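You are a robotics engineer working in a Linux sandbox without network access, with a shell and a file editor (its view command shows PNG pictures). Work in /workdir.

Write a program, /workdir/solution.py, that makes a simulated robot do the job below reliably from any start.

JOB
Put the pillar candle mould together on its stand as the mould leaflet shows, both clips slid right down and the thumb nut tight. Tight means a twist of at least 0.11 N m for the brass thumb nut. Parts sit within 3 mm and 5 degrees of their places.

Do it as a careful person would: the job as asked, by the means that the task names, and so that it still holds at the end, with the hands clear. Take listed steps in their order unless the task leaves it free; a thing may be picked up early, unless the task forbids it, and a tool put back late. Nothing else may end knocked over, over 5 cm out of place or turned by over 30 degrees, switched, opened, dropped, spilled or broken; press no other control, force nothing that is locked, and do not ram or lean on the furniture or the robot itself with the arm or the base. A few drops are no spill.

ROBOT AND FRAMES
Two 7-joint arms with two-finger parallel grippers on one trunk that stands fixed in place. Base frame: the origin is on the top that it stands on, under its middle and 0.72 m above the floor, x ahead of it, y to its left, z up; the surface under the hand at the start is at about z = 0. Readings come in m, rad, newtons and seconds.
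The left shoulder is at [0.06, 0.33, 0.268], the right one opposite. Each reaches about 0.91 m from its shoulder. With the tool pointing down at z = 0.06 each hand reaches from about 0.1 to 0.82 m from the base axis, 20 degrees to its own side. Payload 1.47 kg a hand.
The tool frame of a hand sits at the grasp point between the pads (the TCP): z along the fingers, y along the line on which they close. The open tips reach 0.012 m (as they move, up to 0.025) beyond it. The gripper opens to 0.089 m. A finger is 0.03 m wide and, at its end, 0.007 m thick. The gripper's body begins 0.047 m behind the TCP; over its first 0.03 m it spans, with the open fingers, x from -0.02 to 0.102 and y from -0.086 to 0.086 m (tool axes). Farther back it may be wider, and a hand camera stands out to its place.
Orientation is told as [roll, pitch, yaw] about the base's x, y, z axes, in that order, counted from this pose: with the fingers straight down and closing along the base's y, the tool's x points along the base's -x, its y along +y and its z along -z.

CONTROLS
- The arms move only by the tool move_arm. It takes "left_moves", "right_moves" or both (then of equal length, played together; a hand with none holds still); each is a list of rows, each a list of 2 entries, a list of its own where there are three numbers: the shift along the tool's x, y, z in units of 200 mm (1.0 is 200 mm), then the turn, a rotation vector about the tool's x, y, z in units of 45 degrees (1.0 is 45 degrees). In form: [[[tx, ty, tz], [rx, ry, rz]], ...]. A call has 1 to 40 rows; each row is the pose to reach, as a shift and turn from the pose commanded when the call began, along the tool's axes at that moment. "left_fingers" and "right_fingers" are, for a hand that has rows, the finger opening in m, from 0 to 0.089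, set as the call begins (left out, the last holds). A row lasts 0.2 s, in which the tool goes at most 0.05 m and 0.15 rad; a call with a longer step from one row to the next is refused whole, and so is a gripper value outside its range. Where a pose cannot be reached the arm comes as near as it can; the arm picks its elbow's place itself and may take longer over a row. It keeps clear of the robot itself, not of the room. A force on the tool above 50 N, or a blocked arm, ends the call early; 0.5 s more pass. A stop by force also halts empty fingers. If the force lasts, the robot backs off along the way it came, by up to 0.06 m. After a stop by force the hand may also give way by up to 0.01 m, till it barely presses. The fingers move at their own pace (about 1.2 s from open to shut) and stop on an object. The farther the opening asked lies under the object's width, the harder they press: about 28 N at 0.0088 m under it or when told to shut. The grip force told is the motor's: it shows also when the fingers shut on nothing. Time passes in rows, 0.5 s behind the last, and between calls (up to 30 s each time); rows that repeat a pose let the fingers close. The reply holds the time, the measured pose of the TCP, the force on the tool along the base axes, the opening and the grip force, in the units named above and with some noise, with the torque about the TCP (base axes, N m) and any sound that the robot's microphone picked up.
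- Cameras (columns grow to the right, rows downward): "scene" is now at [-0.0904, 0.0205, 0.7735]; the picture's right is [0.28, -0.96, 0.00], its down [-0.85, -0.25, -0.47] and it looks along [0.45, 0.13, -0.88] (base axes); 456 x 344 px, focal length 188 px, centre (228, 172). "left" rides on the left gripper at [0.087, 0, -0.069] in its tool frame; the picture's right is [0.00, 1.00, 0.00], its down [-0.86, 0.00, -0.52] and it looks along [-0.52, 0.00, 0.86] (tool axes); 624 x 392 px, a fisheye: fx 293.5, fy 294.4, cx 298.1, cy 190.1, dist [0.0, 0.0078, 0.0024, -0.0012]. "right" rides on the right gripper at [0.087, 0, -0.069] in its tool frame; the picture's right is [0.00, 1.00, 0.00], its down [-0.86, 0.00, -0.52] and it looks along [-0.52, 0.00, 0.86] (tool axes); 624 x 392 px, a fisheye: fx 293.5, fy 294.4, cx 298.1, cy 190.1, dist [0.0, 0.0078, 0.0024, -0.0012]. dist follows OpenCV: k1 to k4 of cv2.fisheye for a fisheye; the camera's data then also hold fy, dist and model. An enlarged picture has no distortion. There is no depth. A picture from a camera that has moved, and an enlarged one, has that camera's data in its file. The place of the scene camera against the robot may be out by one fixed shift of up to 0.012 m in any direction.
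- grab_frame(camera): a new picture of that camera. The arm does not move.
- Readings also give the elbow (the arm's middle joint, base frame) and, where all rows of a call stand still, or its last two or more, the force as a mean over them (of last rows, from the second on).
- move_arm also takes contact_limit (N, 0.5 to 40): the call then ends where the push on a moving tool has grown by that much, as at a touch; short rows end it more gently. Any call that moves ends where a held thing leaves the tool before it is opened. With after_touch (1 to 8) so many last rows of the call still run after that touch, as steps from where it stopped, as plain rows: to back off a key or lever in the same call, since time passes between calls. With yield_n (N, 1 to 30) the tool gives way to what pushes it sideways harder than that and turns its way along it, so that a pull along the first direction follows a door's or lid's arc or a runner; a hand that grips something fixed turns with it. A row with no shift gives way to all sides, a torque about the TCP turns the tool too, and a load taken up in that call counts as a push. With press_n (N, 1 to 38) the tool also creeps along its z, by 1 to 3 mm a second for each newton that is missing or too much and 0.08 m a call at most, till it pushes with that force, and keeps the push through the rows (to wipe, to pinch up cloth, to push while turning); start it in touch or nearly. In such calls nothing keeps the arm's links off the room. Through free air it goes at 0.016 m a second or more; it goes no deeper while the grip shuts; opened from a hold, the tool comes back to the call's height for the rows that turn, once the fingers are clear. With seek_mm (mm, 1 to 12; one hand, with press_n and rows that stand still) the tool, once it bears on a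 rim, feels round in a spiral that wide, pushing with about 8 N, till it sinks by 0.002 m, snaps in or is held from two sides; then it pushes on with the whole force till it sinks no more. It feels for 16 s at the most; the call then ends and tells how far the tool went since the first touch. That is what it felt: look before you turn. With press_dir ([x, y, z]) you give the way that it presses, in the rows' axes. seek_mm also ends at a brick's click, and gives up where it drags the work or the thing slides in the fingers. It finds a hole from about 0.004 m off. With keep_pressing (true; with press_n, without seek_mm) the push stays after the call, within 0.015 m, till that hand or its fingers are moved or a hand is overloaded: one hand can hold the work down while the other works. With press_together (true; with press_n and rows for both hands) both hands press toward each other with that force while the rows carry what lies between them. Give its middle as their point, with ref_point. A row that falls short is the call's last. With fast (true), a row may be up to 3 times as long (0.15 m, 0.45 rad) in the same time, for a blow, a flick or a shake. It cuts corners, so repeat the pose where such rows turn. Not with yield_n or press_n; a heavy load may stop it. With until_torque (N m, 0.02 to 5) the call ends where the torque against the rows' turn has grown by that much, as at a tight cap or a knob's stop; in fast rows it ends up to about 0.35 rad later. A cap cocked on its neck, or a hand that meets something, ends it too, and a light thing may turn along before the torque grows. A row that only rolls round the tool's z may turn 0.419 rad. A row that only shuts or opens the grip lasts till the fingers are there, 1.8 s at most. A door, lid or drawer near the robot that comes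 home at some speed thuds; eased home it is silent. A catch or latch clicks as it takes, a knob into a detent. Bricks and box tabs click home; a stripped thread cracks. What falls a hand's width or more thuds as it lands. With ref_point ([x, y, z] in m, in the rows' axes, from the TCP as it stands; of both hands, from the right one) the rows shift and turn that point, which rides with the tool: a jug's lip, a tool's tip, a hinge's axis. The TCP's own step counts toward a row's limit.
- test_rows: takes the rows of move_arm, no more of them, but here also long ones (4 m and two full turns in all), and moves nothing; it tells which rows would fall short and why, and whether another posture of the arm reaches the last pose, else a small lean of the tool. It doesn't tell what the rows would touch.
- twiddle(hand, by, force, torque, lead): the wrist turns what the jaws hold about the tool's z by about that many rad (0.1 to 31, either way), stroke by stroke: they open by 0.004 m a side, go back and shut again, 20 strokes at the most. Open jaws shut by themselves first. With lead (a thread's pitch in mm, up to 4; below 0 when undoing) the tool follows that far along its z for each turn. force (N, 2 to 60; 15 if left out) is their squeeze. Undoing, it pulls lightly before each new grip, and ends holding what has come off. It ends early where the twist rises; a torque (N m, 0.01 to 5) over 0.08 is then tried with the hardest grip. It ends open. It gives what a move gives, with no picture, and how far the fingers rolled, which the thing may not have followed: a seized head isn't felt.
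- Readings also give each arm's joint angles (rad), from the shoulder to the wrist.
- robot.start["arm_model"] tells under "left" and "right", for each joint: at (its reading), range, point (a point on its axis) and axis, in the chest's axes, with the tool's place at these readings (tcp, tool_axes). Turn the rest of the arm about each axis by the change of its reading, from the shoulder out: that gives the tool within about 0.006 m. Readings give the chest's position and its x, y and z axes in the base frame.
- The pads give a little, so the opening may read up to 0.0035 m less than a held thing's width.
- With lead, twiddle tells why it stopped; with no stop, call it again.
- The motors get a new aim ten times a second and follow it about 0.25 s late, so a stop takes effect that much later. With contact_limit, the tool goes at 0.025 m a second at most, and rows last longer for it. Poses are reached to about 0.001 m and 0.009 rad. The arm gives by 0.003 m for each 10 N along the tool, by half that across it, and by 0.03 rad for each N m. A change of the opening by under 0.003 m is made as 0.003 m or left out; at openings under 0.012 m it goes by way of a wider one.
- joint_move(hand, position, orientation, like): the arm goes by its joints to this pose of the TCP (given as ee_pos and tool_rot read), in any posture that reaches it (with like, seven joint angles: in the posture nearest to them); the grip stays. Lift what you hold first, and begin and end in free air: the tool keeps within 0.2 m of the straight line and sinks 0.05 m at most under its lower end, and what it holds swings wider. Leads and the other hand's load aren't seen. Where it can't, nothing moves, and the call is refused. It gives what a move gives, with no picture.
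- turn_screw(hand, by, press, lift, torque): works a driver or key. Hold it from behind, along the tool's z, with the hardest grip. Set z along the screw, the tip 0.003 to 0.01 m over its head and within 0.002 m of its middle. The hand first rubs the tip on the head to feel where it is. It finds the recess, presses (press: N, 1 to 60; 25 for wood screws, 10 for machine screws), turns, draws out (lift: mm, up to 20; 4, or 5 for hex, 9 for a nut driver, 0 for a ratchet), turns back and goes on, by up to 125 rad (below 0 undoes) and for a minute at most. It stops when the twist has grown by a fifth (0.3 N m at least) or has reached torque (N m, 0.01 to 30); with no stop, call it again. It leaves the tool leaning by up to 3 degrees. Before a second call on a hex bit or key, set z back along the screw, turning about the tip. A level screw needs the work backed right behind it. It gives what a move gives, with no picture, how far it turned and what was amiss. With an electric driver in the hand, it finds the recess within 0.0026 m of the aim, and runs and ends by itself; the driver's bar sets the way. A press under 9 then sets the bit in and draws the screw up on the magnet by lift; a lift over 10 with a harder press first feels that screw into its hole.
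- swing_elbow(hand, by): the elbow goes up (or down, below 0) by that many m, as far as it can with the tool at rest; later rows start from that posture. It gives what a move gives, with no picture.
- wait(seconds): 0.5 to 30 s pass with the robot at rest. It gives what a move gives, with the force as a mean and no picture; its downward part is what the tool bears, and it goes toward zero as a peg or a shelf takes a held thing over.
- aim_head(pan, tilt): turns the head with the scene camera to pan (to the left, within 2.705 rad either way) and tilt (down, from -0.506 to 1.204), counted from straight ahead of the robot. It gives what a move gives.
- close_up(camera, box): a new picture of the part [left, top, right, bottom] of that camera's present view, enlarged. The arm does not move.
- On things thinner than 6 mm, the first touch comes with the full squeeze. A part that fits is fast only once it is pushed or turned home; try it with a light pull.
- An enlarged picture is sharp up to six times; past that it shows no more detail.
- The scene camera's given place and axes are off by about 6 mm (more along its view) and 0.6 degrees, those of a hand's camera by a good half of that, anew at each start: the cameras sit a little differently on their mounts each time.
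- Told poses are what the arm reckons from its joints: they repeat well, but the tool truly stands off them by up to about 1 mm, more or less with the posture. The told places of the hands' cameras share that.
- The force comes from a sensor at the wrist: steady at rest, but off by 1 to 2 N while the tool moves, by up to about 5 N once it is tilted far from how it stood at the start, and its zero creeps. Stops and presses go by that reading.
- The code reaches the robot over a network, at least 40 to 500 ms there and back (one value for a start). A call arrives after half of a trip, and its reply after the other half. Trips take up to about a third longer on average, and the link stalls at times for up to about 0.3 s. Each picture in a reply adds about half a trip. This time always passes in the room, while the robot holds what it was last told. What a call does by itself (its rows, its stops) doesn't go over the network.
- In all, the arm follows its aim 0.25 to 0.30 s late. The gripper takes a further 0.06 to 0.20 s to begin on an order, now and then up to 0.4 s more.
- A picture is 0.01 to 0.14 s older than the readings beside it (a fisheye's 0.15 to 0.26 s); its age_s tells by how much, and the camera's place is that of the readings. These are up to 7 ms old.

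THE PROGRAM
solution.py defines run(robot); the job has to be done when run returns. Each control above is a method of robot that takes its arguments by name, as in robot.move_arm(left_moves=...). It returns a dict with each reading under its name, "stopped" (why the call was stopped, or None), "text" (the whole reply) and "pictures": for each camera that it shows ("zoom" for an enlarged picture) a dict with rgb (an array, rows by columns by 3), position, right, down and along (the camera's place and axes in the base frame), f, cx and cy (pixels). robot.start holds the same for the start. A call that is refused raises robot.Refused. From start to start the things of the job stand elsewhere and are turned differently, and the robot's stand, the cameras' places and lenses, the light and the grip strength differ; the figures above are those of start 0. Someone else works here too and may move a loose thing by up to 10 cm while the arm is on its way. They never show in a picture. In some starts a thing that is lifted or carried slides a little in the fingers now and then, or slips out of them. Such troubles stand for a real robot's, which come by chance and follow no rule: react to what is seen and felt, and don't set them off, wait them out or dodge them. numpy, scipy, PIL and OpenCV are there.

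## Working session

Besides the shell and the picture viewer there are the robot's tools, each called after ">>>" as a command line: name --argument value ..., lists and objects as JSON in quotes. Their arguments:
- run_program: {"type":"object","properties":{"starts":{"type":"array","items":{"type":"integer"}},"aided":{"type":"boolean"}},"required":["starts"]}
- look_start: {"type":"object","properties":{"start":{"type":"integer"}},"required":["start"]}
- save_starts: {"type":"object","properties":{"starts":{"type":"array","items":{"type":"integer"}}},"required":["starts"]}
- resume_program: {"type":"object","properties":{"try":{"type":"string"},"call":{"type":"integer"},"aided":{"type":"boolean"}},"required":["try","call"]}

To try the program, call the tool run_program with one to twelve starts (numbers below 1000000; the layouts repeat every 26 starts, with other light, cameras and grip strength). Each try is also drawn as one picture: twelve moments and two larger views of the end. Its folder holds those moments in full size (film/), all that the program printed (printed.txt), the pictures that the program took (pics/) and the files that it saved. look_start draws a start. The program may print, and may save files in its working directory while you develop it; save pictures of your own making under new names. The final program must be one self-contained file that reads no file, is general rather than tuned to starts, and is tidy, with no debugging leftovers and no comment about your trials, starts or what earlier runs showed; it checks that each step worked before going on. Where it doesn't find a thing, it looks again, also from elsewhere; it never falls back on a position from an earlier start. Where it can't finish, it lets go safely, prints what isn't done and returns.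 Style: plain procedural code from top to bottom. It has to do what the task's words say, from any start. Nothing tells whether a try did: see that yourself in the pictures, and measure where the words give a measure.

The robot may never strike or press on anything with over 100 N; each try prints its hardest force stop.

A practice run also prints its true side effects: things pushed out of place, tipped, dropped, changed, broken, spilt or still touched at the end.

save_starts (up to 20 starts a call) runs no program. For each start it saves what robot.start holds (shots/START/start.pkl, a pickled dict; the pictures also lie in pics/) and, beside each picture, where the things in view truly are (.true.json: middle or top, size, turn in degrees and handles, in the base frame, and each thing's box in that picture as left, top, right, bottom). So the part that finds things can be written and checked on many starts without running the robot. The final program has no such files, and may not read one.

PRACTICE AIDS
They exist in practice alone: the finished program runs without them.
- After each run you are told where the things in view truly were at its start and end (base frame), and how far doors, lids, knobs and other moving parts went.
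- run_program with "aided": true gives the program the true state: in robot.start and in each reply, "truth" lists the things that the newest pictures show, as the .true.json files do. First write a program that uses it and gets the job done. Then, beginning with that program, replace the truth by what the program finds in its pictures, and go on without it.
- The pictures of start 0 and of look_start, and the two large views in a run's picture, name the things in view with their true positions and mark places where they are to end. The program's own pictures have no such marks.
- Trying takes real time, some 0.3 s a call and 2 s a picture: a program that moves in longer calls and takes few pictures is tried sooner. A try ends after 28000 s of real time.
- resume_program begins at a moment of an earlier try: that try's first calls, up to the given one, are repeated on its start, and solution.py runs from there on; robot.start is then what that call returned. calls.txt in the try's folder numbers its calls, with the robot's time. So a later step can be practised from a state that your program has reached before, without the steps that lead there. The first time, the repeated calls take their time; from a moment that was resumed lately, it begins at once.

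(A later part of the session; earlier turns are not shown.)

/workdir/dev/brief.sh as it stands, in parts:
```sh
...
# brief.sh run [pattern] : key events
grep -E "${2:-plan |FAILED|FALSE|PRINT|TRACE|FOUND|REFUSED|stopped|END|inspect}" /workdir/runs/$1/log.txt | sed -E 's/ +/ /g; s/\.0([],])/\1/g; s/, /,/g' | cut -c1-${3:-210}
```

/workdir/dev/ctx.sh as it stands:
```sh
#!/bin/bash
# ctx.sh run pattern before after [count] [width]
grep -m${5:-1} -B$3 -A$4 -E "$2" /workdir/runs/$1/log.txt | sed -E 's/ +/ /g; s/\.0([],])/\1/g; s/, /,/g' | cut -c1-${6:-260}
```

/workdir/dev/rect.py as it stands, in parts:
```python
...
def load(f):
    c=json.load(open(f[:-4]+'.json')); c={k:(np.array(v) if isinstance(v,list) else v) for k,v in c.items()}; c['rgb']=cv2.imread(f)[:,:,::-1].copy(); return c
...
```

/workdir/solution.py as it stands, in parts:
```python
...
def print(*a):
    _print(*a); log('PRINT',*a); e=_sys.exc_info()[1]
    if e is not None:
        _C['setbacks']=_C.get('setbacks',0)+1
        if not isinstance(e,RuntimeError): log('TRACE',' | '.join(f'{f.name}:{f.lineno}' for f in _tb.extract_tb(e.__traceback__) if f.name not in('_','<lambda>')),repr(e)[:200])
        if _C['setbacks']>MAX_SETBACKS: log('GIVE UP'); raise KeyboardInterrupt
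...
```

>>> run_program --starts '[59,85,95,111,121,66,93,96]'

```text
start 59: the program ran to its end; ended at 901 s after 422 calls; force stops 0; side effects: none; picture: runs/034_start59/film.png
truly, at the start (base frame, m): red rubber seal middle [0.275, -0.184, 0.012], turned 173.0 degrees; mould half middle [0.121, 0.004, 0.046], turned 69.0 degrees; blue mould clip middle [0.25, -0.635, 0.041], turned -80.0 degrees; mould half middle [0.262, -0.048, 0.046], turned 0.0 degrees; blue mould clip middle [0.239, -0.571, 0.041], turned -80.0 degrees; yellow pouring collar middle [0.14, -0.093, 0.019], turned -126.0 degrees; centring bar middle [0.124, -0.684, 0.011], turned -58.0 degrees; brass thumb nut middle [0.18, -0.703, 0.012], turned 10.0 degrees; mould clip board middle [0.201, -0.643, 0.012], turned -80.0 degrees; mould shell board middle [0.197, -0.084, 0.003], turned -95.0 degrees; drilled craft stick middle [0.27, 0.148, 0.015], turned -90.0 degrees; drilled craft stick middle [0.27, 0.196, 0.015], turned -90.0 degrees; sticky-footed wick middle [0.15, 0.151, 0.037], turned 0.0 degrees; stick board middle [0.27, 0.22, 0.007], turned -90.0 degrees; drilled craft stick middle [0.27, 0.244, 0.015], turned -90.0 degrees; sticky-footed wick middle [0.15, 0.197, 0.037], turned 0.0 degrees
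truly, at the end (base frame, m): red rubber seal middle [0.185, -0.39, 0.02], turned 128.0 degrees; mould half middle [0.171, -0.389, 0.054], turned 89.0 degrees; blue mould clip middle [0.185, -0.351, 0.057], turned 89.0 degrees; mould half middle [0.199, -0.39, 0.054], turned -90.0 degrees; blue mould clip middle [0.185, -0.428, 0.057], turned -92.0 degrees; yellow pouring collar middle [0.185, -0.39, 0.099], turned -165.0 degrees; centring bar middle [0.185, -0.39, 0.117], turned -90.0 degrees; brass thumb nut middle [0.185, -0.39, 0.128], turned 29.0 degrees; drilled craft stick middle [0.27, 0.292, 0.015], turned -90.0 degrees; mould stand middle [0.185, -0.39, 0.066], turned -90.0 degrees; pouring board middle [0.2, 0.5, 0.009], turned -90.0 degrees; drilled craft stick middle [0.27, 0.244, 0.015], turned -90.0 degrees; sticky-footed wick middle [0.15, 0.289, 0.037], turned 0.0 degrees; stick board middle [0.27, 0.22, 0.007], turned -90.0 degrees; drilled craft stick middle [0.27, 0.196, 0.015], turned -90.0 degrees; sticky-footed wick middle [0.15, 0.243, 0.037], turned 0.0 degrees
Setback: the half did not come up with the hand.
Setback: the fingers did not get down to the half.
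The mould is assembled and the nut is tight.

start 85: the program ran to its end; ended at 707 s after 312 calls; force stops 0; side effects: none; picture: runs/034_start85/film.png
truly, at the start (base frame, m): red rubber seal middle [0.275, -0.184, 0.012], turned 173.0 degrees; mould half middle [0.121, 0.004, 0.046], turned 69.0 degrees; blue mould clip middle [0.25, -0.635, 0.041], turned -80.0 degrees; mould half middle [0.262, -0.048, 0.046], turned 0.0 degrees; blue mould clip middle [0.239, -0.571, 0.041], turned -80.0 degrees; centring bar middle [0.124, -0.684, 0.011], turned -58.0 degrees; brass thumb nut middle [0.18, -0.703, 0.012], turned 10.0 degrees; mould clip board middle [0.201, -0.643, 0.012], turned -80.0 degrees; drilled craft stick middle [0.27, 0.148, 0.015], turned -90.0 degrees; drilled craft stick middle [0.27, 0.196, 0.015], turned -90.0 degrees; mould shell board middle [0.197, -0.084, 0.003], turned -95.0 degrees; stick board middle [0.27, 0.22, 0.007], turned -90.0 degrees; drilled craft stick middle [0.27, 0.244, 0.015], turned -90.0 degrees
truly, at the end (base frame, m): red rubber seal middle [0.185, -0.39, 0.02], turned 118.0 degrees; mould half middle [0.171, -0.39, 0.054], turned 89.0 degrees; blue mould clip middle [0.185, -0.352, 0.057], turned 90.0 degrees; mould half middle [0.199, -0.39, 0.054], turned -91.0 degrees; blue mould clip middle [0.185, -0.429, 0.057], turned -91.0 degrees; yellow pouring collar middle [0.186, -0.39, 0.099], turned 144.0 degrees; centring bar middle [0.185, -0.39, 0.117], turned -90.0 degrees; brass thumb nut middle [0.185, -0.39, 0.128], turned 20.0 degrees; drilled craft stick middle [0.27, 0.292, 0.015], turned -90.0 degrees; mould stand middle [0.185, -0.39, 0.066], turned -90.0 degrees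; pouring board middle [0.2, 0.5, 0.009], turned -90.0 degrees; drilled craft stick middle [0.27, 0.244, 0.015], turned -90.0 degrees; sticky-footed wick middle [0.15, 0.289, 0.037], turned 0.0 degrees; stick board middle [0.27, 0.22, 0.007], turned -90.0 degrees; drilled craft stick middle [0.27, 0.196, 0.015], turned -90.0 degrees; sticky-footed wick middle [0.15, 0.243, 0.037], turned 0.0 degrees
The mould is assembled and the nut is tight.

start 95: the program ran to its end; ended at 768 s after 322 calls; force stops 0; side effects: none; picture: runs/034_start95/film.png
truly, at the start (base frame, m): red rubber seal middle [0.296, -0.204, 0.012], turned 165.0 degrees; mould half middle [0.192, -0.05, 0.046], turned -125.0 degrees; blue mould clip middle [0.293, -0.643, 0.041], turned -81.0 degrees; mould half middle [0.316, -0.062, 0.046], turned 171.0 degrees; blue mould clip middle [0.282, -0.578, 0.041], turned -81.0 degrees; yellow pouring collar middle [0.172, -0.225, 0.016], turned -56.0 degrees; centring bar middle [0.225, -0.61, 0.011], turned 179.0 degrees; brass thumb nut middle [0.184, -0.755, 0.012], turned 50.0 degrees; mould clip board middle [0.244, -0.651, 0.012], turned -81.0 degrees; drilled craft stick middle [0.32, 0.098, 0.015], turned -90.0 degrees; drilled craft stick middle [0.32, 0.146, 0.015], turned -90.0 degrees; stick board middle [0.32, 0.17, 0.007], turned -90.0 degrees; drilled craft stick middle [0.32, 0.194, 0.015], turned -90.0 degrees; mould shell board middle [0.266, -0.13, 0.003], turned -92.0 degrees; sticky-footed wick middle [0.2, 0.101, 0.037], turned 0.0 degrees; drilled craft stick middle [0.32, 0.242, 0.015], turned -90.0 degrees
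truly, at the end (base frame, m): red rubber seal middle [0.235, -0.44, 0.02], turned 113.0 degrees; mould half middle [0.222, -0.441, 0.054], turned 90.0 degrees; blue mould clip middle [0.236, -0.403, 0.057], turned 90.0 degrees; mould half middle [0.249, -0.441, 0.054], turned -90.0 degrees; blue mould clip middle [0.235, -0.479, 0.057], turned -89.0 degrees; yellow pouring collar middle [0.236, -0.441, 0.099], turned 159.0 degrees; centring bar middle [0.235, -0.44, 0.117], turned 90.0 degrees; brass thumb nut middle [0.235, -0.44, 0.128], turned 71.0 degrees; pouring board middle [0.25, 0.45, 0.009], turned -90.0 degrees; mould stand middle [0.235, -0.44, 0.066], turned -90.0 degrees; drilled craft stick middle [0.32, 0.242, 0.015], turned -90.0 degrees; sticky-footed wick middle [0.2, 0.239, 0.037], turned 0.0 degrees; drilled craft stick middle [0.32, 0.194, 0.015], turned -90.0 degrees; mould clip board middle [0.244, -0.651, 0.012], turned -81.0 degrees; sticky-footed wick middle [0.2, 0.193, 0.037], turned 0.0 degrees; stick board middle [0.32, 0.17, 0.007], turned -90.0 degrees
Setback: the half did not come up with the hand.
The mould is assembled and the nut is tight.

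start 111: the program ran to its end; ended at 1330 s after 559 calls; force stops 0; side effects: none; picture: runs/034_start111/film.png
truly, at the start (base frame, m): red rubber seal middle [0.275, -0.184, 0.012], turned 173.0 degrees; mould half middle [0.121, 0.004, 0.046], turned 69.0 degrees; blue mould clip middle [0.25, -0.635, 0.041], turned -80.0 degrees; mould half middle [0.262, -0.048, 0.046], turned 0.0 degrees; blue mould clip middle [0.239, -0.571, 0.041], turned -80.0 degrees; yellow pouring collar middle [0.14, -0.093, 0.019], turned -126.0 degrees; centring bar middle [0.124, -0.684, 0.011], turned -58.0 degrees; brass thumb nut middle [0.18, -0.703, 0.012], turned 10.0 degrees; mould clip board middle [0.201, -0.643, 0.012], turned -80.0 degrees; drilled craft stick middle [0.27, 0.148, 0.015], turned -90.0 degrees; drilled craft stick middle [0.27, 0.196, 0.015], turned -90.0 degrees; mould shell board middle [0.197, -0.084, 0.003], turned -95.0 degrees; mould stand middle [0.185, -0.39, 0.066], turned -90.0 degrees
truly, at the end (base frame, m): red rubber seal middle [0.185, -0.39, 0.02], turned 111.0 degrees; mould half middle [0.172, -0.39, 0.054], turned 89.0 degrees; blue mould clip middle [0.186, -0.352, 0.057], turned 86.0 degrees; mould half middle [0.199, -0.39, 0.054], turned -90.0 degrees; blue mould clip middle [0.184, -0.428, 0.057], turned -91.0 degrees; yellow pouring collar middle [0.186, -0.39, 0.099], turned -179.0 degrees; centring bar middle [0.185, -0.39, 0.117], turned -90.0 degrees; brass thumb nut middle [0.185, -0.39, 0.128], turned 27.0 degrees; drilled craft stick middle [0.27, 0.292, 0.015], turned -90.0 degrees; mould stand middle [0.185, -0.39, 0.066], turned -90.0 degrees; pouring board middle [0.2, 0.5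, 0.009], turned -90.0 degrees; drilled craft stick middle [0.27, 0.244, 0.015], turned -90.0 degrees; sticky-footed wick middle [0.15, 0.289, 0.037], turned 0.0 degrees; stick board middle [0.27, 0.22, 0.007], turned -90.0 degrees; drilled craft stick middle [0.27, 0.196, 0.015], turned -90.0 degrees; sticky-footed wick middle [0.15, 0.243, 0.037], turned 0.0 degrees
Setback: the fingers did not get down to the seal.
Setback: the fingers did not get down to the seal.
Setback: a part slipped out of the fingers on the way.
Setback: a part slipped out of the fingers on the way.
Setback: a part slipped out of the fingers on the way.
The mould is assembled and the nut is tight.

start 121: the program ran to its end; ended at 680 s after 301 calls; force stops 0; side effects: none; picture: runs/034_start121/film.png
truly, at the start (base frame, m): red rubber seal middle [0.296, -0.204, 0.012], turned 165.0 degrees; mould half middle [0.192, -0.05, 0.046], turned -125.0 degrees; blue mould clip middle [0.293, -0.643, 0.041], turned -81.0 degrees; mould half middle [0.316, -0.062, 0.046], turned 171.0 degrees; blue mould clip middle [0.282, -0.578, 0.041], turned -81.0 degrees; yellow pouring collar middle [0.172, -0.225, 0.016], turned -56.0 degrees; centring bar middle [0.225, -0.61, 0.011], turned 179.0 degrees; brass thumb nut middle [0.184, -0.755, 0.012], turned 50.0 degrees; mould shell board middle [0.266, -0.13, 0.003], turned -92.0 degrees; drilled craft stick middle [0.32, 0.098, 0.015], turned -90.0 degrees; drilled craft stick middle [0.32, 0.146, 0.015], turned -90.0 degrees; sticky-footed wick middle [0.2, 0.101, 0.037], turned 0.0 degrees; stick board middle [0.32, 0.17, 0.007], turned -90.0 degrees; mould clip board middle [0.244, -0.651, 0.012], turned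 -81.0 degrees; drilled craft stick middle [0.32, 0.194, 0.015], turned -90.0 degrees; sticky-footed wick middle [0.2, 0.147, 0.037], turned 0.0 degrees
truly, at the end (base frame, m): red rubber seal middle [0.236, -0.44, 0.02], turned 103.0 degrees; mould half middle [0.249, -0.441, 0.054], turned -90.0 degrees; blue mould clip middle [0.236, -0.402, 0.057], turned 90.0 degrees; mould half middle [0.222, -0.441, 0.054], turned 90.0 degrees; blue mould clip middle [0.236, -0.478, 0.057], turned -90.0 degrees; yellow pouring collar middle [0.235, -0.44, 0.099], turned 179.0 degrees; centring bar middle [0.235, -0.44, 0.117], turned 90.0 degrees; brass thumb nut middle [0.235, -0.44, 0.128], turned 83.0 degrees; pouring board middle [0.25, 0.45, 0.009], turned -90.0 degrees; mould stand middle [0.235, -0.44, 0.066], turned -90.0 degrees; drilled craft stick middle [0.32, 0.242, 0.015], turned -90.0 degrees; sticky-footed wick middle [0.2, 0.239, 0.037], turned 0.0 degrees; drilled craft stick middle [0.32, 0.194, 0.015], turned -90.0 degrees; sticky-footed wick middle [0.2, 0.193, 0.037], turned 0.0 degrees; mould clip board middle [0.244, -0.651, 0.012], turned -81.0 degrees; stick board middle [0.32, 0.17, 0.007], turned -90.0 degrees
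The mould is assembled and the nut is tight.

start 66: the program ran to its end; ended at 929 s after 373 calls; force stops 0; side effects: none; picture: runs/034_start66/film.png
truly, at the start (base frame, m): red rubber seal middle [0.17, 0.306, 0.011], turned -65.0 degrees; mould half middle [0.213, 0.452, 0.016], turned 4.0 degrees; blue mould clip middle [0.293, -0.29, 0.041], turned -96.0 degrees; mould half middle [0.256, 0.239, 0.046], turned 63.0 degrees; blue mould clip middle [0.3, -0.226, 0.041], turned -96.0 degrees; yellow pouring collar middle [0.332, 0.207, 0.019], turned 93.0 degrees; centring bar middle [0.164, -0.263, 0.011], turned 163.0 degrees; brass thumb nut middle [0.235, -0.31, 0.012], turned 160.0 degrees; mould leaflet middle [0.494, -0.324, 0.133], turned -100.0 degrees; mould stand middle [0.235, -0.04, 0.066], turned -90.0 degrees; mould clip board middle [0.243, -0.285, 0.012], turned -96.0 degrees
truly, at the end (base frame, m): red rubber seal middle [0.235, -0.04, 0.02], turned -132.0 degrees; mould half middle [0.249, -0.041, 0.054], turned -90.0 degrees; blue mould clip middle [0.235, -0.002, 0.057], turned 90.0 degrees; mould half middle [0.221, -0.041, 0.054], turned 90.0 degrees; blue mould clip middle [0.235, -0.079, 0.057], turned -89.0 degrees; yellow pouring collar middle [0.235, -0.041, 0.099], turned 54.0 degrees; centring bar middle [0.235, -0.04, 0.117], turned -90.0 degrees; brass thumb nut middle [0.235, -0.04, 0.128], turned -160.0 degrees; mould leaflet middle [0.494, -0.324, 0.133], turned -100.0 degrees; drilled craft stick middle [0.32, 0.498, 0.015], turned -90.0 degrees; sticky-footed wick middle [0.2, 0.501, 0.037], turned 0.0 degrees; drilled craft stick middle [0.32, 0.546, 0.015], turned -90.0 degrees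; sticky-footed wick middle [0.2, 0.547, 0.037], turned 0.0 degrees; stick board middle [0.32, 0.57, 0.007], turned -90.0 degrees; drilled craft stick middle [0.32, 0.594, 0.015], turned -90.0 degrees; mould shell board middle [0.26, 0.285, 0.003], turned -90.0 degrees
The mould is assembled and the nut is tight.

start 93: the program ran to its end; ended at 939 s after 398 calls; force stops 0; side effects: none; picture: runs/034_start93/film.png
truly, at the start (base frame, m): red rubber seal middle [0.298, 0.165, 0.01], turned -150.0 degrees; mould half middle [0.148, 0.425, 0.014], turned -127.0 degrees; blue mould clip middle [0.309, -0.255, 0.041], turned -86.0 degrees; mould half middle [0.227, 0.242, 0.046], turned 174.0 degrees; blue mould clip middle [0.304, -0.19, 0.041], turned -86.0 degrees; yellow pouring collar middle [0.329, 0.242, 0.019], turned -90.0 degrees; centring bar middle [0.335, -0.369, 0.008], turned 5.0 degrees; brass thumb nut middle [0.218, -0.362, 0.012], turned -75.0 degrees; mould leaflet middle [0.537, -0.274, 0.133], turned -86.0 degrees; mould stand middle [0.235, -0.04, 0.066], turned -90.0 degrees; mould clip board middle [0.259, -0.258, 0.012], turned -86.0 degrees
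truly, at the end (base frame, m): red rubber seal middle [0.235, -0.04, 0.02], turned -125.0 degrees; mould half middle [0.222, -0.04, 0.054], turned 89.0 degrees; blue mould clip middle [0.235, -0.001, 0.057], turned 89.0 degrees; mould half middle [0.249, -0.04, 0.054], turned -91.0 degrees; blue mould clip middle [0.234, -0.078, 0.057], turned -91.0 degrees; yellow pouring collar middle [0.235, -0.041, 0.099], turned -136.0 degrees; centring bar middle [0.235, -0.04, 0.117], turned 90.0 degrees; brass thumb nut middle [0.235, -0.04, 0.128], turned -17.0 degrees; drilled craft stick middle [0.32, 0.498, 0.015], turned -90.0 degrees; sticky-footed wick middle [0.2, 0.501, 0.037], turned 0.0 degrees; drilled craft stick middle [0.32, 0.546, 0.015], turned -90.0 degrees; sticky-footed wick middle [0.2, 0.547, 0.037], turned 0.0 degrees; stick board middle [0.32, 0.57, 0.007], turned -90.0 degrees; drilled craft stick middle [0.32, 0.594, 0.015], turned -90.0 degrees; mould shell board middle [0.26, 0.285, 0.003], turned -90.0 degrees; mould leaflet middle [0.537, -0.274, 0.133], turned -86.0 degrees
The mould is assembled and the nut is tight.

start 96: the program ran to its end; ended at 863 s after 369 calls; force stops 0; side effects: none; picture: runs/034_start96/film.png
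truly, at the start (base frame, m): red rubber seal middle [0.357, 0.165, 0.012], turned -153.0 degrees; mould half middle [0.217, 0.3, 0.046], turned -155.0 degrees; blue mould clip middle [0.31, -0.3, 0.041], turned -90.0 degrees; mould half middle [0.329, 0.209, 0.027], turned -12.0 degrees; blue mould clip middle [0.31, -0.235, 0.041], turned -90.0 degrees; yellow pouring collar middle [0.226, 0.21, 0.019], turned -96.0 degrees; centring bar middle [0.289, -0.366, 0.011], turned 107.0 degrees; brass thumb nut middle [0.203, -0.419, 0.006], turned 50.0 degrees; mould leaflet middle [0.532, -0.33, 0.133], turned -82.0 degrees; mould clip board middle [0.26, -0.3, 0.012], turned -90.0 degrees; mould stand middle [0.235, -0.09, 0.066], turned -90.0 degrees; mould shell board middle [0.273, 0.211, 0.003], turned -96.0 degrees
truly, at the end (base frame, m): red rubber seal middle [0.235, -0.09, 0.02], turned 156.0 degrees; mould half middle [0.249, -0.091, 0.054], turned -90.0 degrees; blue mould clip middle [0.235, -0.053, 0.057], turned 89.0 degrees; mould half middle [0.221, -0.09, 0.054], turned 90.0 degrees; blue mould clip middle [0.235, -0.128, 0.057], turned -90.0 degrees; yellow pouring collar middle [0.235, -0.091, 0.099], turned -147.0 degrees; centring bar middle [0.235, -0.09, 0.117], turned -90.0 degrees; brass thumb nut middle [0.235, -0.09, 0.128], turned 163.0 degrees; drilled craft stick middle [0.32, 0.448, 0.015], turned -90.0 degrees; drilled craft stick middle [0.32, 0.496, 0.015], turned -90.0 degrees; sticky-footed wick middle [0.2, 0.451, 0.037], turned 0.0 degrees; sticky-footed wick middle [0.2, 0.497, 0.037], turned 0.0 degrees; drilled craft stick middle [0.32, 0.544, 0.015], turned -90.0 degrees; mould leaflet middle [0.532, -0.33, 0.133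], turned -82.0 degrees; stick board middle [0.32, 0.52, 0.007], turned -90.0 degrees; sticky-footed wick middle [0.2, 0.543, 0.037], turned 0.0 degrees
The mould is assembled and the nut is tight.
```

```bash
cd /workdir; grep -h offset runs/034_start{66,93,96,59}/log.txt | cut -c1-80 | tr '\n' ' '; echo; bash dev/ctx.sh 034_start111 "did not get down" 7 3 2 230; echo ======; bash dev/ctx.sh 034_start59 "did not get down" 9 3 1 230
```

```text
[3]   offset [-4.3, -0.6, 0.4] match 0.68 [5]   offset [-1.1, 1.9, -4.4] match 0.64 [22]   offset [-4.2, 0.0, 0.8] match 0.81 [34]   offset [-1.6, 2.0, -4.8] match 0.83 [3]   offset [-2.9, -3.0, 0.7] match 0.66 [5]   offset [-2.6, 0.1, -1.3] match 0.67 [22]   offset [-2.8, -2.7, 1.0] match 0.80 [34]   offset [-2.8, 0.7, -1.2] match 0.84 [3]   offset [4.2, 3.6, 0.4] match 0.68 [5]   offset [0.0, 2.0, 7.7] match 0.64 [22]   offset [3.7, 3.5, 0.0] match 0.80 [34]   offset [-0.1, 2.4, 7.4] match 0.85 [3]   offset [-3.2, -0.1, 7.6] match 0.62 [5]   offset [-0.5, -3.3, -0.8] match 0.70 [19]   offset [0.2, -2.6, -0.8] match 0.85 
[53] shifting_plan seal [275.7,-183.3,14.8] [176.1,13.6,-21.3] 7.9s right w 49 grip [0,7.1,-21.7] [0,50,-90] goal [431.7,-294.3,24.4] [90,0,-45] tilts [48,40]
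[53] pick_up
[55] m014 half 0.91 d=0.8mm 0.2deg [262.2,-62.1,6.5] [0.3,0,0.4] sure 24 
[56] m015 collar 0.99 d=0.4mm 0.1deg [139.9,-93.2,5.9] [0.1,-0,-7.1] 
[57] m016 seal 0.80 d=0.6mm 2.8deg [275.4,-183.3,14.2] [177,10.9,-21.1] 
[58] move right [277.2,-190.6,135.4] err [0,-0.3,0.3] F [-1,2.9,0.3] open 0.0587 {} elbow 0.27
[59] move right [278,-190.3,50.5] err [0.8,0,14.6] F [-1.3,2.9,-0.2] open 0.0587 {'contact_limit': 6} elbow 0.29 the right forearm leant on something,up to 50 N hardest press of base,trunk or arm so far: 50 N
[59] PRINT Setback: the fingers did not get down to the seal.
[59] recover
[60] move right [277,-189.9,179.8] err [-1.1,1.1,-0.2] F [-0.9,2.6,-0.1] open 0.0587 {} elbow 0.23 the right forearm leant on something,up to 4 N hardest press of base,trunk or arm so far: 50 N
[61] move right [311.4,-419.8,331.2] err [-2.3,2.5,1.2] F [0.4,0.5,-0.4] open 0.0587 {} elbow 0.43 hardest press of base,trunk or arm so far: 50 N stops so far: 1
--
[84] pick_up
[85] move right [278.7,-190.2,135] err [-0,0.2,-0.1] F [-1.4,2.5,0] open 0.0587 {} elbow 0.30 hardest press of base,trunk or arm so far: 50 N stops so far: 1
[86] m025 half 0.92 d=0.8mm 0.2deg [262.4,-62,6.4] [0.4,0,0.5] sure 48 
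[87] m026 collar 0.99 d=0.3mm 0.1deg [140.4,-93.4,5.9] [0.1,-0,-7.1] 
[88] m027 seal 0.81 d=0.6mm 2.8deg [275.8,-183.4,14.4] [176.9,10.9,-21.1] 
[89] move right [277.6,-190.1,135.2] err [0.1,0.4,0.1] F [-1.5,2.8,0.2] open 0.0587 {} elbow 0.28 hardest press of base,trunk or arm so far: 50 N stops so far: 1
[90] move right [278.4,-190.4,50.3] err [0.9,0.1,14.3] F [-1.5,2.5,-0.2] open 0.0587 {'contact_limit': 6} elbow 0.30 the right forearm leant on something,up to 49 N hardest press of base,trunk or arm so far: 50 N
[90] PRINT Setback: the fingers did not get down to the seal.
[90] recover
[91] move right [276.2,-189.4,180] err [-2.2,1,0] F [-1.3,2.9,0.2] open 0.0587 {} elbow 0.23 the right forearm leant on something,up to 4 N hardest press of base,trunk or arm so far: 50 N
[92] move right [312.9,-420.6,332] err [-0.8,1.7,2] F [0.5,0,-0.5] open 0.0587 {} elbow 0.43 hardest press of base,trunk or arm so far: 50 N stops so far: 2
======
[161] m040 half 0.84 d=0.1mm 0.6deg [184.6,-389.8,14.1] [0.2,0,90.7] sure 75 
[162] ADVANCE half t=283.3 real=492
[162] ADVANCE half t=283.3 real=492
[162] fitting_plan half [257.5,-82.1,3.6] [90,6.1,2] 0.0s NONE
[163] shifting_plan half [257.5,-82.1,3.6] [90,6.1,2] 0.7s right w 80 grip [-0,24.5,46.5] [-180,30,90] goal [367.3,-281.5,0] [0,0,-60] tilts [60,30]
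[163] pick_up
[164] unseen collar
[165] m041 half 0.71 d=1.2mm 1.9deg [257.1,-81.5,4.5] [90.3,8,2.1] sure 51 
[167] move right [261.8,-127.1,53.4] err [-0.4,0.8,24.2] F [0.1,0.2,0.3] open 0.0888 {'contact_limit': 6} elbow 0.40 the right forearm leant on something,up to 71 N hardest press of base,trunk or arm so far: 69 N
[167] PRINT Setback: the fingers did not get down to the half.
[167] recover
[168] move right [261,-127.3,179.7] err [-0.8,-0.2,-0.3] F [0.1,0.7,0.2] open 0.0888 {} elbow 0.39 the right forearm leant on something,up to 11 N hardest press of base,trunk or arm so far: 69 N
[169] move right [313.6,-421.5,330.1] err [-0.1,0.7,0.1] F [0.1,0.2,-0.1] open 0.0888 {} elbow 0.47 hardest press of base,trunk or arm so far: 69 N stops so far: 1
```

```bash
cd /workdir && awk '/ADVANCE clip/{f=1} /ADVANCE bar/{f=0} f' runs/034_start111/log.txt | grep -v "look_from\|refused" | sed -E 's/ +/ /g; s/\.0([],])/\1/g; s/, /,/g' | cut -c1-190 | head -80
```

```text
[343] ADVANCE clip t=722.9 real=996
[344] move right [313,-422.5,329.3] err [-0.7,-0.2,-0.7] F [0.8,0.4,-0.8] open 0.0284 {} elbow 0.48 hardest press of base,trunk or arm so far: 50 N stops so far: 2
[345] fitting_plan clip [240.2,-570.5,9.6] [-0.2,-0.1,-80.4] 7.7s right w 19 grip [15.4,0,57.8] [180,15,0] goal [185,-427.6,22.1] [0,0,-89.9] tilts [15,15]
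[345] pick_up
[346] move right [241.8,-585.8,127.6] err [-1.2,-0.2,-0.7] F [0.3,0.7,-0.6] open 0.0284 {} elbow 0.56 hardest press of base,trunk or arm so far: 50 N stops so far: 2
[347] m096 clip 0.84 d=0.5mm 0.4deg [250,-634.5,5.8] [-0.1,-0.2,-80.1] 
[347] unseen nut
[348] m097 bar 0.99 d=0.7mm 0.4deg [124.9,-683.5,6.4] [0.1,0.2,122.2] sure 38 
[349] m098 clip 0.93 d=4.4mm 1.3deg [238.8,-569,5.8] [0,1.1,-80.3] 
[350] move right [240.8,-585.1,127.8] err [-0.7,0.3,-0.5] F [0,0.7,-0.7] open 0.0284 {} elbow 0.56 hardest press of base,trunk or arm so far: 50 N stops so far: 2
[351] move right [240.2,-585,62.7] err [-1.3,0.4,-0.5] F [0.2,0.9,-0.4] open 0.0284 {'contact_limit': 6} elbow 0.56 hardest press of base,trunk or arm so far: 50 N stops so far: 2
[352] m099 clip 0.91 d=0.2mm 0.2deg [238.8,-568.8,5.8] [-0,1.3,-80.3] 
[353] move right [240.2,-585.1,62.8] err [-1.3,0.3,-0.4] F [0,1,-0.4] open 0.0187 {} elbow 0.56 hardest press of base,trunk or arm so far: 50 N stops so far: 2
[354] move right [240.8,-585.4,92.4] err [-0.7,-0,-0.8] F [0,1.3,-0.7] open 0.0187 {} elbow 0.57 hardest press of base,trunk or arm so far: 50 N stops so far: 2
[355] m100 clip held 0.87 d=1.5mm 0.8deg [238.9,-570.5,35.9] [0.6,1.1,-80.8] 
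[355] fit_on
[356] move right [183.9,-441.4,162.7] err [-1.2,0.1,-0.2] F [0.1,0.9,-0.4] open 0.0187 {} elbow 0.49 hardest press of base,trunk or arm so far: 50 N stops so far: 2
[357] m101 clip held 0.88 d=0.3mm 0.4deg [183.6,-427.6,105.8] [-0,0.2,-89.4] 
[358] sight [-0.2,0.3,0.2]
[358] lower_into
[359] move right [184.8,-442.3,162.6] err [-0.1,0.2,-0.3] F [0.1,0.9,-0.5] open 0.0187 {} elbow 0.49 hardest press of base,trunk or arm so far: 50 N stops so far: 2
[360] move right [184.5,-442.1,153.2] err [-0.4,0.4,-1] F [-0.1,1,-0.6] open 0.0187 {'contact_limit': 6} elbow 0.49 hardest press of base,trunk or arm so far: 50 N stops so far: 2
[361] move right [184.5,-440.3,140.4] err [-0.6,0.9,-0.8] F [-0.1,1.1,-0.2] open 0.0187 {'contact_limit': 12} elbow 0.49 hardest press of base,trunk or arm so far: 50 N stops so far: 2
[362] move right [184.6,-441.2,78.9] err [-0.5,-0,-0.3] F [-0.2,1.1,1] open 0.0187 {'contact_limit': 25} elbow 0.52 hardest press of base,trunk or arm so far: 50 N stops so far: 2
[363] move right [185,-442.3,78.9] err [-0.1,-1.1,-0.3] F [-1.9,4.4,14.1] open 0.0187 {'press_n': 15.0} elbow 0.52 hardest press of base,trunk or arm so far: 50 N stops so far: 2
[364] move right [184.1,-441.5,78.7] err [-0.9,0.8,-0.2] F [1.2,0.8,2.1] open 0.0187 {} elbow 0.52 hardest press of base,trunk or arm so far: 50 N stops so far: 2
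[365] move right [183.8,-441.1,77.2] err [-1.2,1.2,-1.7] F [0.2,1,-0.5] open 0.0293 {} elbow 0.52 hardest press of base,trunk or arm so far: 50 N stops so far: 2
[366] move right [183.8,-440.6,137.1] err [0,0.5,-0.1] F [-0.2,0.8,-0.4] open 0.0293 {} elbow 0.49 hardest press of base,trunk or arm so far: 50 N stops so far: 2
[367] m102 clip 0.89 d=1.4mm 1.2deg [183.7,-426.3,21] [-0,-0.6,-89.5] 
[368] move right [314,-422,330.5] err [0.3,0.3,0.5] F [0.9,0.6,-0.5] open 0.0297 {} elbow 0.48 hardest press of base,trunk or arm so far: 50 N stops so far: 2
[369] move right [314,-422,330.3] err [0.3,0.3,0.3] F [0.8,0.6,-0.6] open 0.0889 {} elbow 0.48 hardest press of base,trunk or arm so far: 50 N stops so far: 2
[369] ADVANCE clip t=779.5 real=1075
[369] ADVANCE clip t=779.5 real=1075
[370] move right [314.1,-422,330.3] err [0.4,0.3,0.3] F [0.8,0.5,-0.5] open 0.022 {} elbow 0.48 hardest press of base,trunk or arm so far: 50 N stops so far: 2
[371] fitting_plan clip [250,-634.5,5.8] [-0.1,-0.2,-80.1] 4.0s right w 12 grip [0,-6.7,85] [180,15,-90] goal [184.9,-352,39.1] [0,0,90.1] tilts [15,15]
[371] pick_up
[372] move right [243.8,-635.1,140.8] err [0.3,0.3,-0] F [0.8,1.1,-0.5] open 0.022 {} elbow 0.56 hardest press of base,trunk or arm so far: 50 N stops so far: 2
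[373] m103 nut 0.91 d=1.8mm 0.6deg [180.6,-702,6.9] [0.1,0,0] 
[373] unseen bar
[374] m104 clip 0.94 d=3.6mm 0.8deg [247.2,-635.2,8] [-0.8,0.1,-80.2] 
[375] move right [242.6,-636.1,141] err [0.8,0.1,0.2] F [0.8,1.2,-0.7] open 0.022 {} elbow 0.56 hardest press of base,trunk or arm so far: 50 N stops so far: 2
[376] move right [241.8,-636.3,92.9] err [-0,-0.1,-0.2] F [0.8,1.2,-0.6] open 0.022 {'contact_limit': 6} elbow 0.57 hardest press of base,trunk or arm so far: 50 N stops so far: 2
[377] m105 clip 0.95 d=1.0mm 0.3deg [247.4,-635.2,7] [-0.5,0.1,-80.2] 
[378] move right [241.9,-636.3,92.9] err [0.1,-0.1,-0.2] F [0.8,1.2,-0.5] open 0.0121 {} elbow 0.57 hardest press of base,trunk or arm so far: 50 N stops so far: 2
[379] move right [241.7,-635.8,122.9] err [-0.1,0.4,-0.2] F [0.6,1,-0.4] open 0.0121 {} elbow 0.57 hardest press of base,trunk or arm so far: 50 N stops so far: 2
[380] m106 clip held 0.88 d=0.5mm 0.2deg [247.6,-634.6,36.7] [-0.4,-0,-80.1] 
[380] fit_on
[381] move right [201,-359,198.7] err [0.2,-0.1,-0.3] F [0.2,0.5,-0.9] open 0.0121 {} elbow 0.47 hardest press of base,trunk or arm so far: 50 N stops so far: 2
[382] move right [191.5,-351.6,192.4] err [-0,0.2,0.1] F [0.6,-0.2,-1] open 0.0121 {} elbow 0.46 hardest press of base,trunk or arm so far: 50 N stops so far: 2
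[383] m107 clip held 0.93 d=0.8mm 0.5deg [184.5,-351.5,105.9] [0.1,0.2,90.6] 
[384] sight [-0,0.1,-0.3]
[384] lower_into
[385] move right [192.3,-350.6,192.6] err [0.5,0.3,0.3] F [0.3,-0.3,-0.8] open 0.0121 {} elbow 0.46 hardest press of base,trunk or arm so far: 50 N stops so far: 2
[386] move right [192,-350.8,183.6] err [0.2,0.1,0.3] F [0.4,0.2,-0.7] open 0.0121 {'contact_limit': 6} elbow 0.46 hardest press of base,trunk or arm so far: 50 N stops so far: 2
[387] move right [191.9,-352.9,170] err [0.2,-0.5,-0.3] F [0.7,0.3,-0.9] open 0.0121 {'contact_limit': 12} elbow 0.46 hardest press of base,trunk or arm so far: 50 N stops so far: 2
[388] move right [192.4,-352.5,125.1] err [0.7,-0.1,-0.2] F [0.9,0.3,-1] open 0.0121 {'contact_limit': 25} elbow 0.47 hardest press of base,trunk or arm so far: 50 N stops so far: 2
[389] move right [194.7,-351.5,117.7] err [3,0.9,-7.6] F [0.8,3.9,12.9] open 0.0121 {'press_n': 15.0} elbow 0.47 hardest press of base,trunk or arm so far: 50 N stops so far: 2
[390] move right [194.2,-351.5,117.8] err [-0.5,0,0.1] F [0.6,3.1,6.1] open 0.0121 {} elbow 0.47 hardest press of base,trunk or arm so far: 50 N stops so far: 2
[391] move right [194.5,-351.1,118.2] err [-0.2,0.4,0.5] F [0.5,1.9,0.4] open 0.022 {} elbow 0.47 hardest press of base,trunk or arm so far: 50 N stops so far: 2
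[392] move right [192.3,-351.5,175.1] err [-2.4,0,-2.6] F [0.6,-0.1,-1.1] open 0.022 {} elbow 0.46 hardest press of base,trunk or arm so far: 50 N stops so far: 2
[393] move right [313.5,-423,329.5] err [-0.2,-0.7,-0.5] F [1.2,0.8,-0.4] open 0.022 {} elbow 0.48 hardest press of base,trunk or arm so far: 50 N stops so far: 2
[394] move right [313.5,-422.9,329.3] err [-0.2,-0.6,-0.7] F [1.2,0.9,-0.4] open 0.0889 {} elbow 0.48 hardest press of base,trunk or arm so far: 50 N stops so far: 2
[394] ADVANCE clip t=837.5 real=1167
[394] push_down
[395] move right [313.5,-423,330.1] err [-0.2,-0.7,0.1] F [1,1,-0.6] open 0.0 {} elbow 0.48 hardest press of base,trunk or arm so far: 50 N stops so far: 2
[397] move right [177.2,-351.9,180.5] err [-0.5,0.1,-0.6] F [0.1,-0.3,-0.9] open 0.0 {} elbow 0.53 hardest press of base,trunk or arm so far: 50 N stops so far: 2
[398] move right [177.9,-352.3,137.6] err [0.2,-0.3,-0.7] F [-0.4,-0.1,-1] open 0.0 {'contact_limit': 6} elbow 0.54 hardest press of base,trunk or arm so far: 50 N stops so far: 2
[399] move right [177.9,-352.2,121.2] err [0.4,-0.4,-0.9] F [0.2,-0.1,-0.8] open 0.0 {'contact_limit': 20} elbow 0.55 hardest press of base,trunk or arm so far: 50 N stops so far: 2
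[400] move right [178.8,-352.1,119.9] err [1.3,-0.3,-2.2] F [-5.6,0.3,19.8] open 0.0 {'press_n': 20.0} elbow 0.55 hardest press of base,trunk or arm so far: 50 N stops so far: 2
[401] move right [176.7,-352.1,210] err [-1,-0.1,-1.1] F [-0.2,0.1,-1.1] open 0.0 {} elbow 0.53 hardest press of base,trunk or arm so far: 50 N stops so far: 2
[402] m108 clip 0.83 d=2.7mm 2.5deg [187.4,-351.8,23.1] [-0.6,-0.1,87.6] 
[403] move right [312.9,-422.1,328.6] err [-0.8,0.2,-1.4] F [0.5,0.7,-0.9] open 0.0 {} elbow 0.48 hardest press of base,trunk or arm so far: 50 N stops so far: 2
[404] move right [313,-422,328.6] err [-0.7,0.3,-1.4] F [0.5,0.7,-0.9] open 0.0889 {} elbow 0.48 hardest press of base,trunk or arm so far: 50 N stops so far: 2
[404] ADVANCE collar t=865.5 real=1205
[405] move right [313,-422,328.6] err [-0.7,0.3,-1.4] F [0.6,0.7,-0.8] open 0.0689 {} elbow 0.48 hardest press of base,trunk or arm so far: 50 N stops so far: 2
[406] fitting_plan collar [139.4,-93.1,5.7] [-0,-0,-7.1] 4.8s right w 59 grip [2.9,2.9,31.5] [180,15,45] goal [184.9,-389.8,87.1] [0,0,-44.9] tilts [15,15]
[406] pick_up
[407] move right [141.4,-90.6,123.8] err [-1.3,-0,-0.7] F [0.9,-0.3,-1] open 0.0689 {} elbow 0.54 hardest press of base,trunk or arm so far: 50 N stops so far: 2
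[408] m109 collar 0.98 d=0.3mm 0.0deg [139.6,-93,5.9] [0,-0.1,-7.1] 
[409] move right [142.1,-90.2,123.4] err [-0.7,0.3,-1.1] F [0.6,-0.5,-1.1] open 0.0689 {} elbow 0.54 hardest press of base,trunk or arm so far: 50 N stops so far: 2
```

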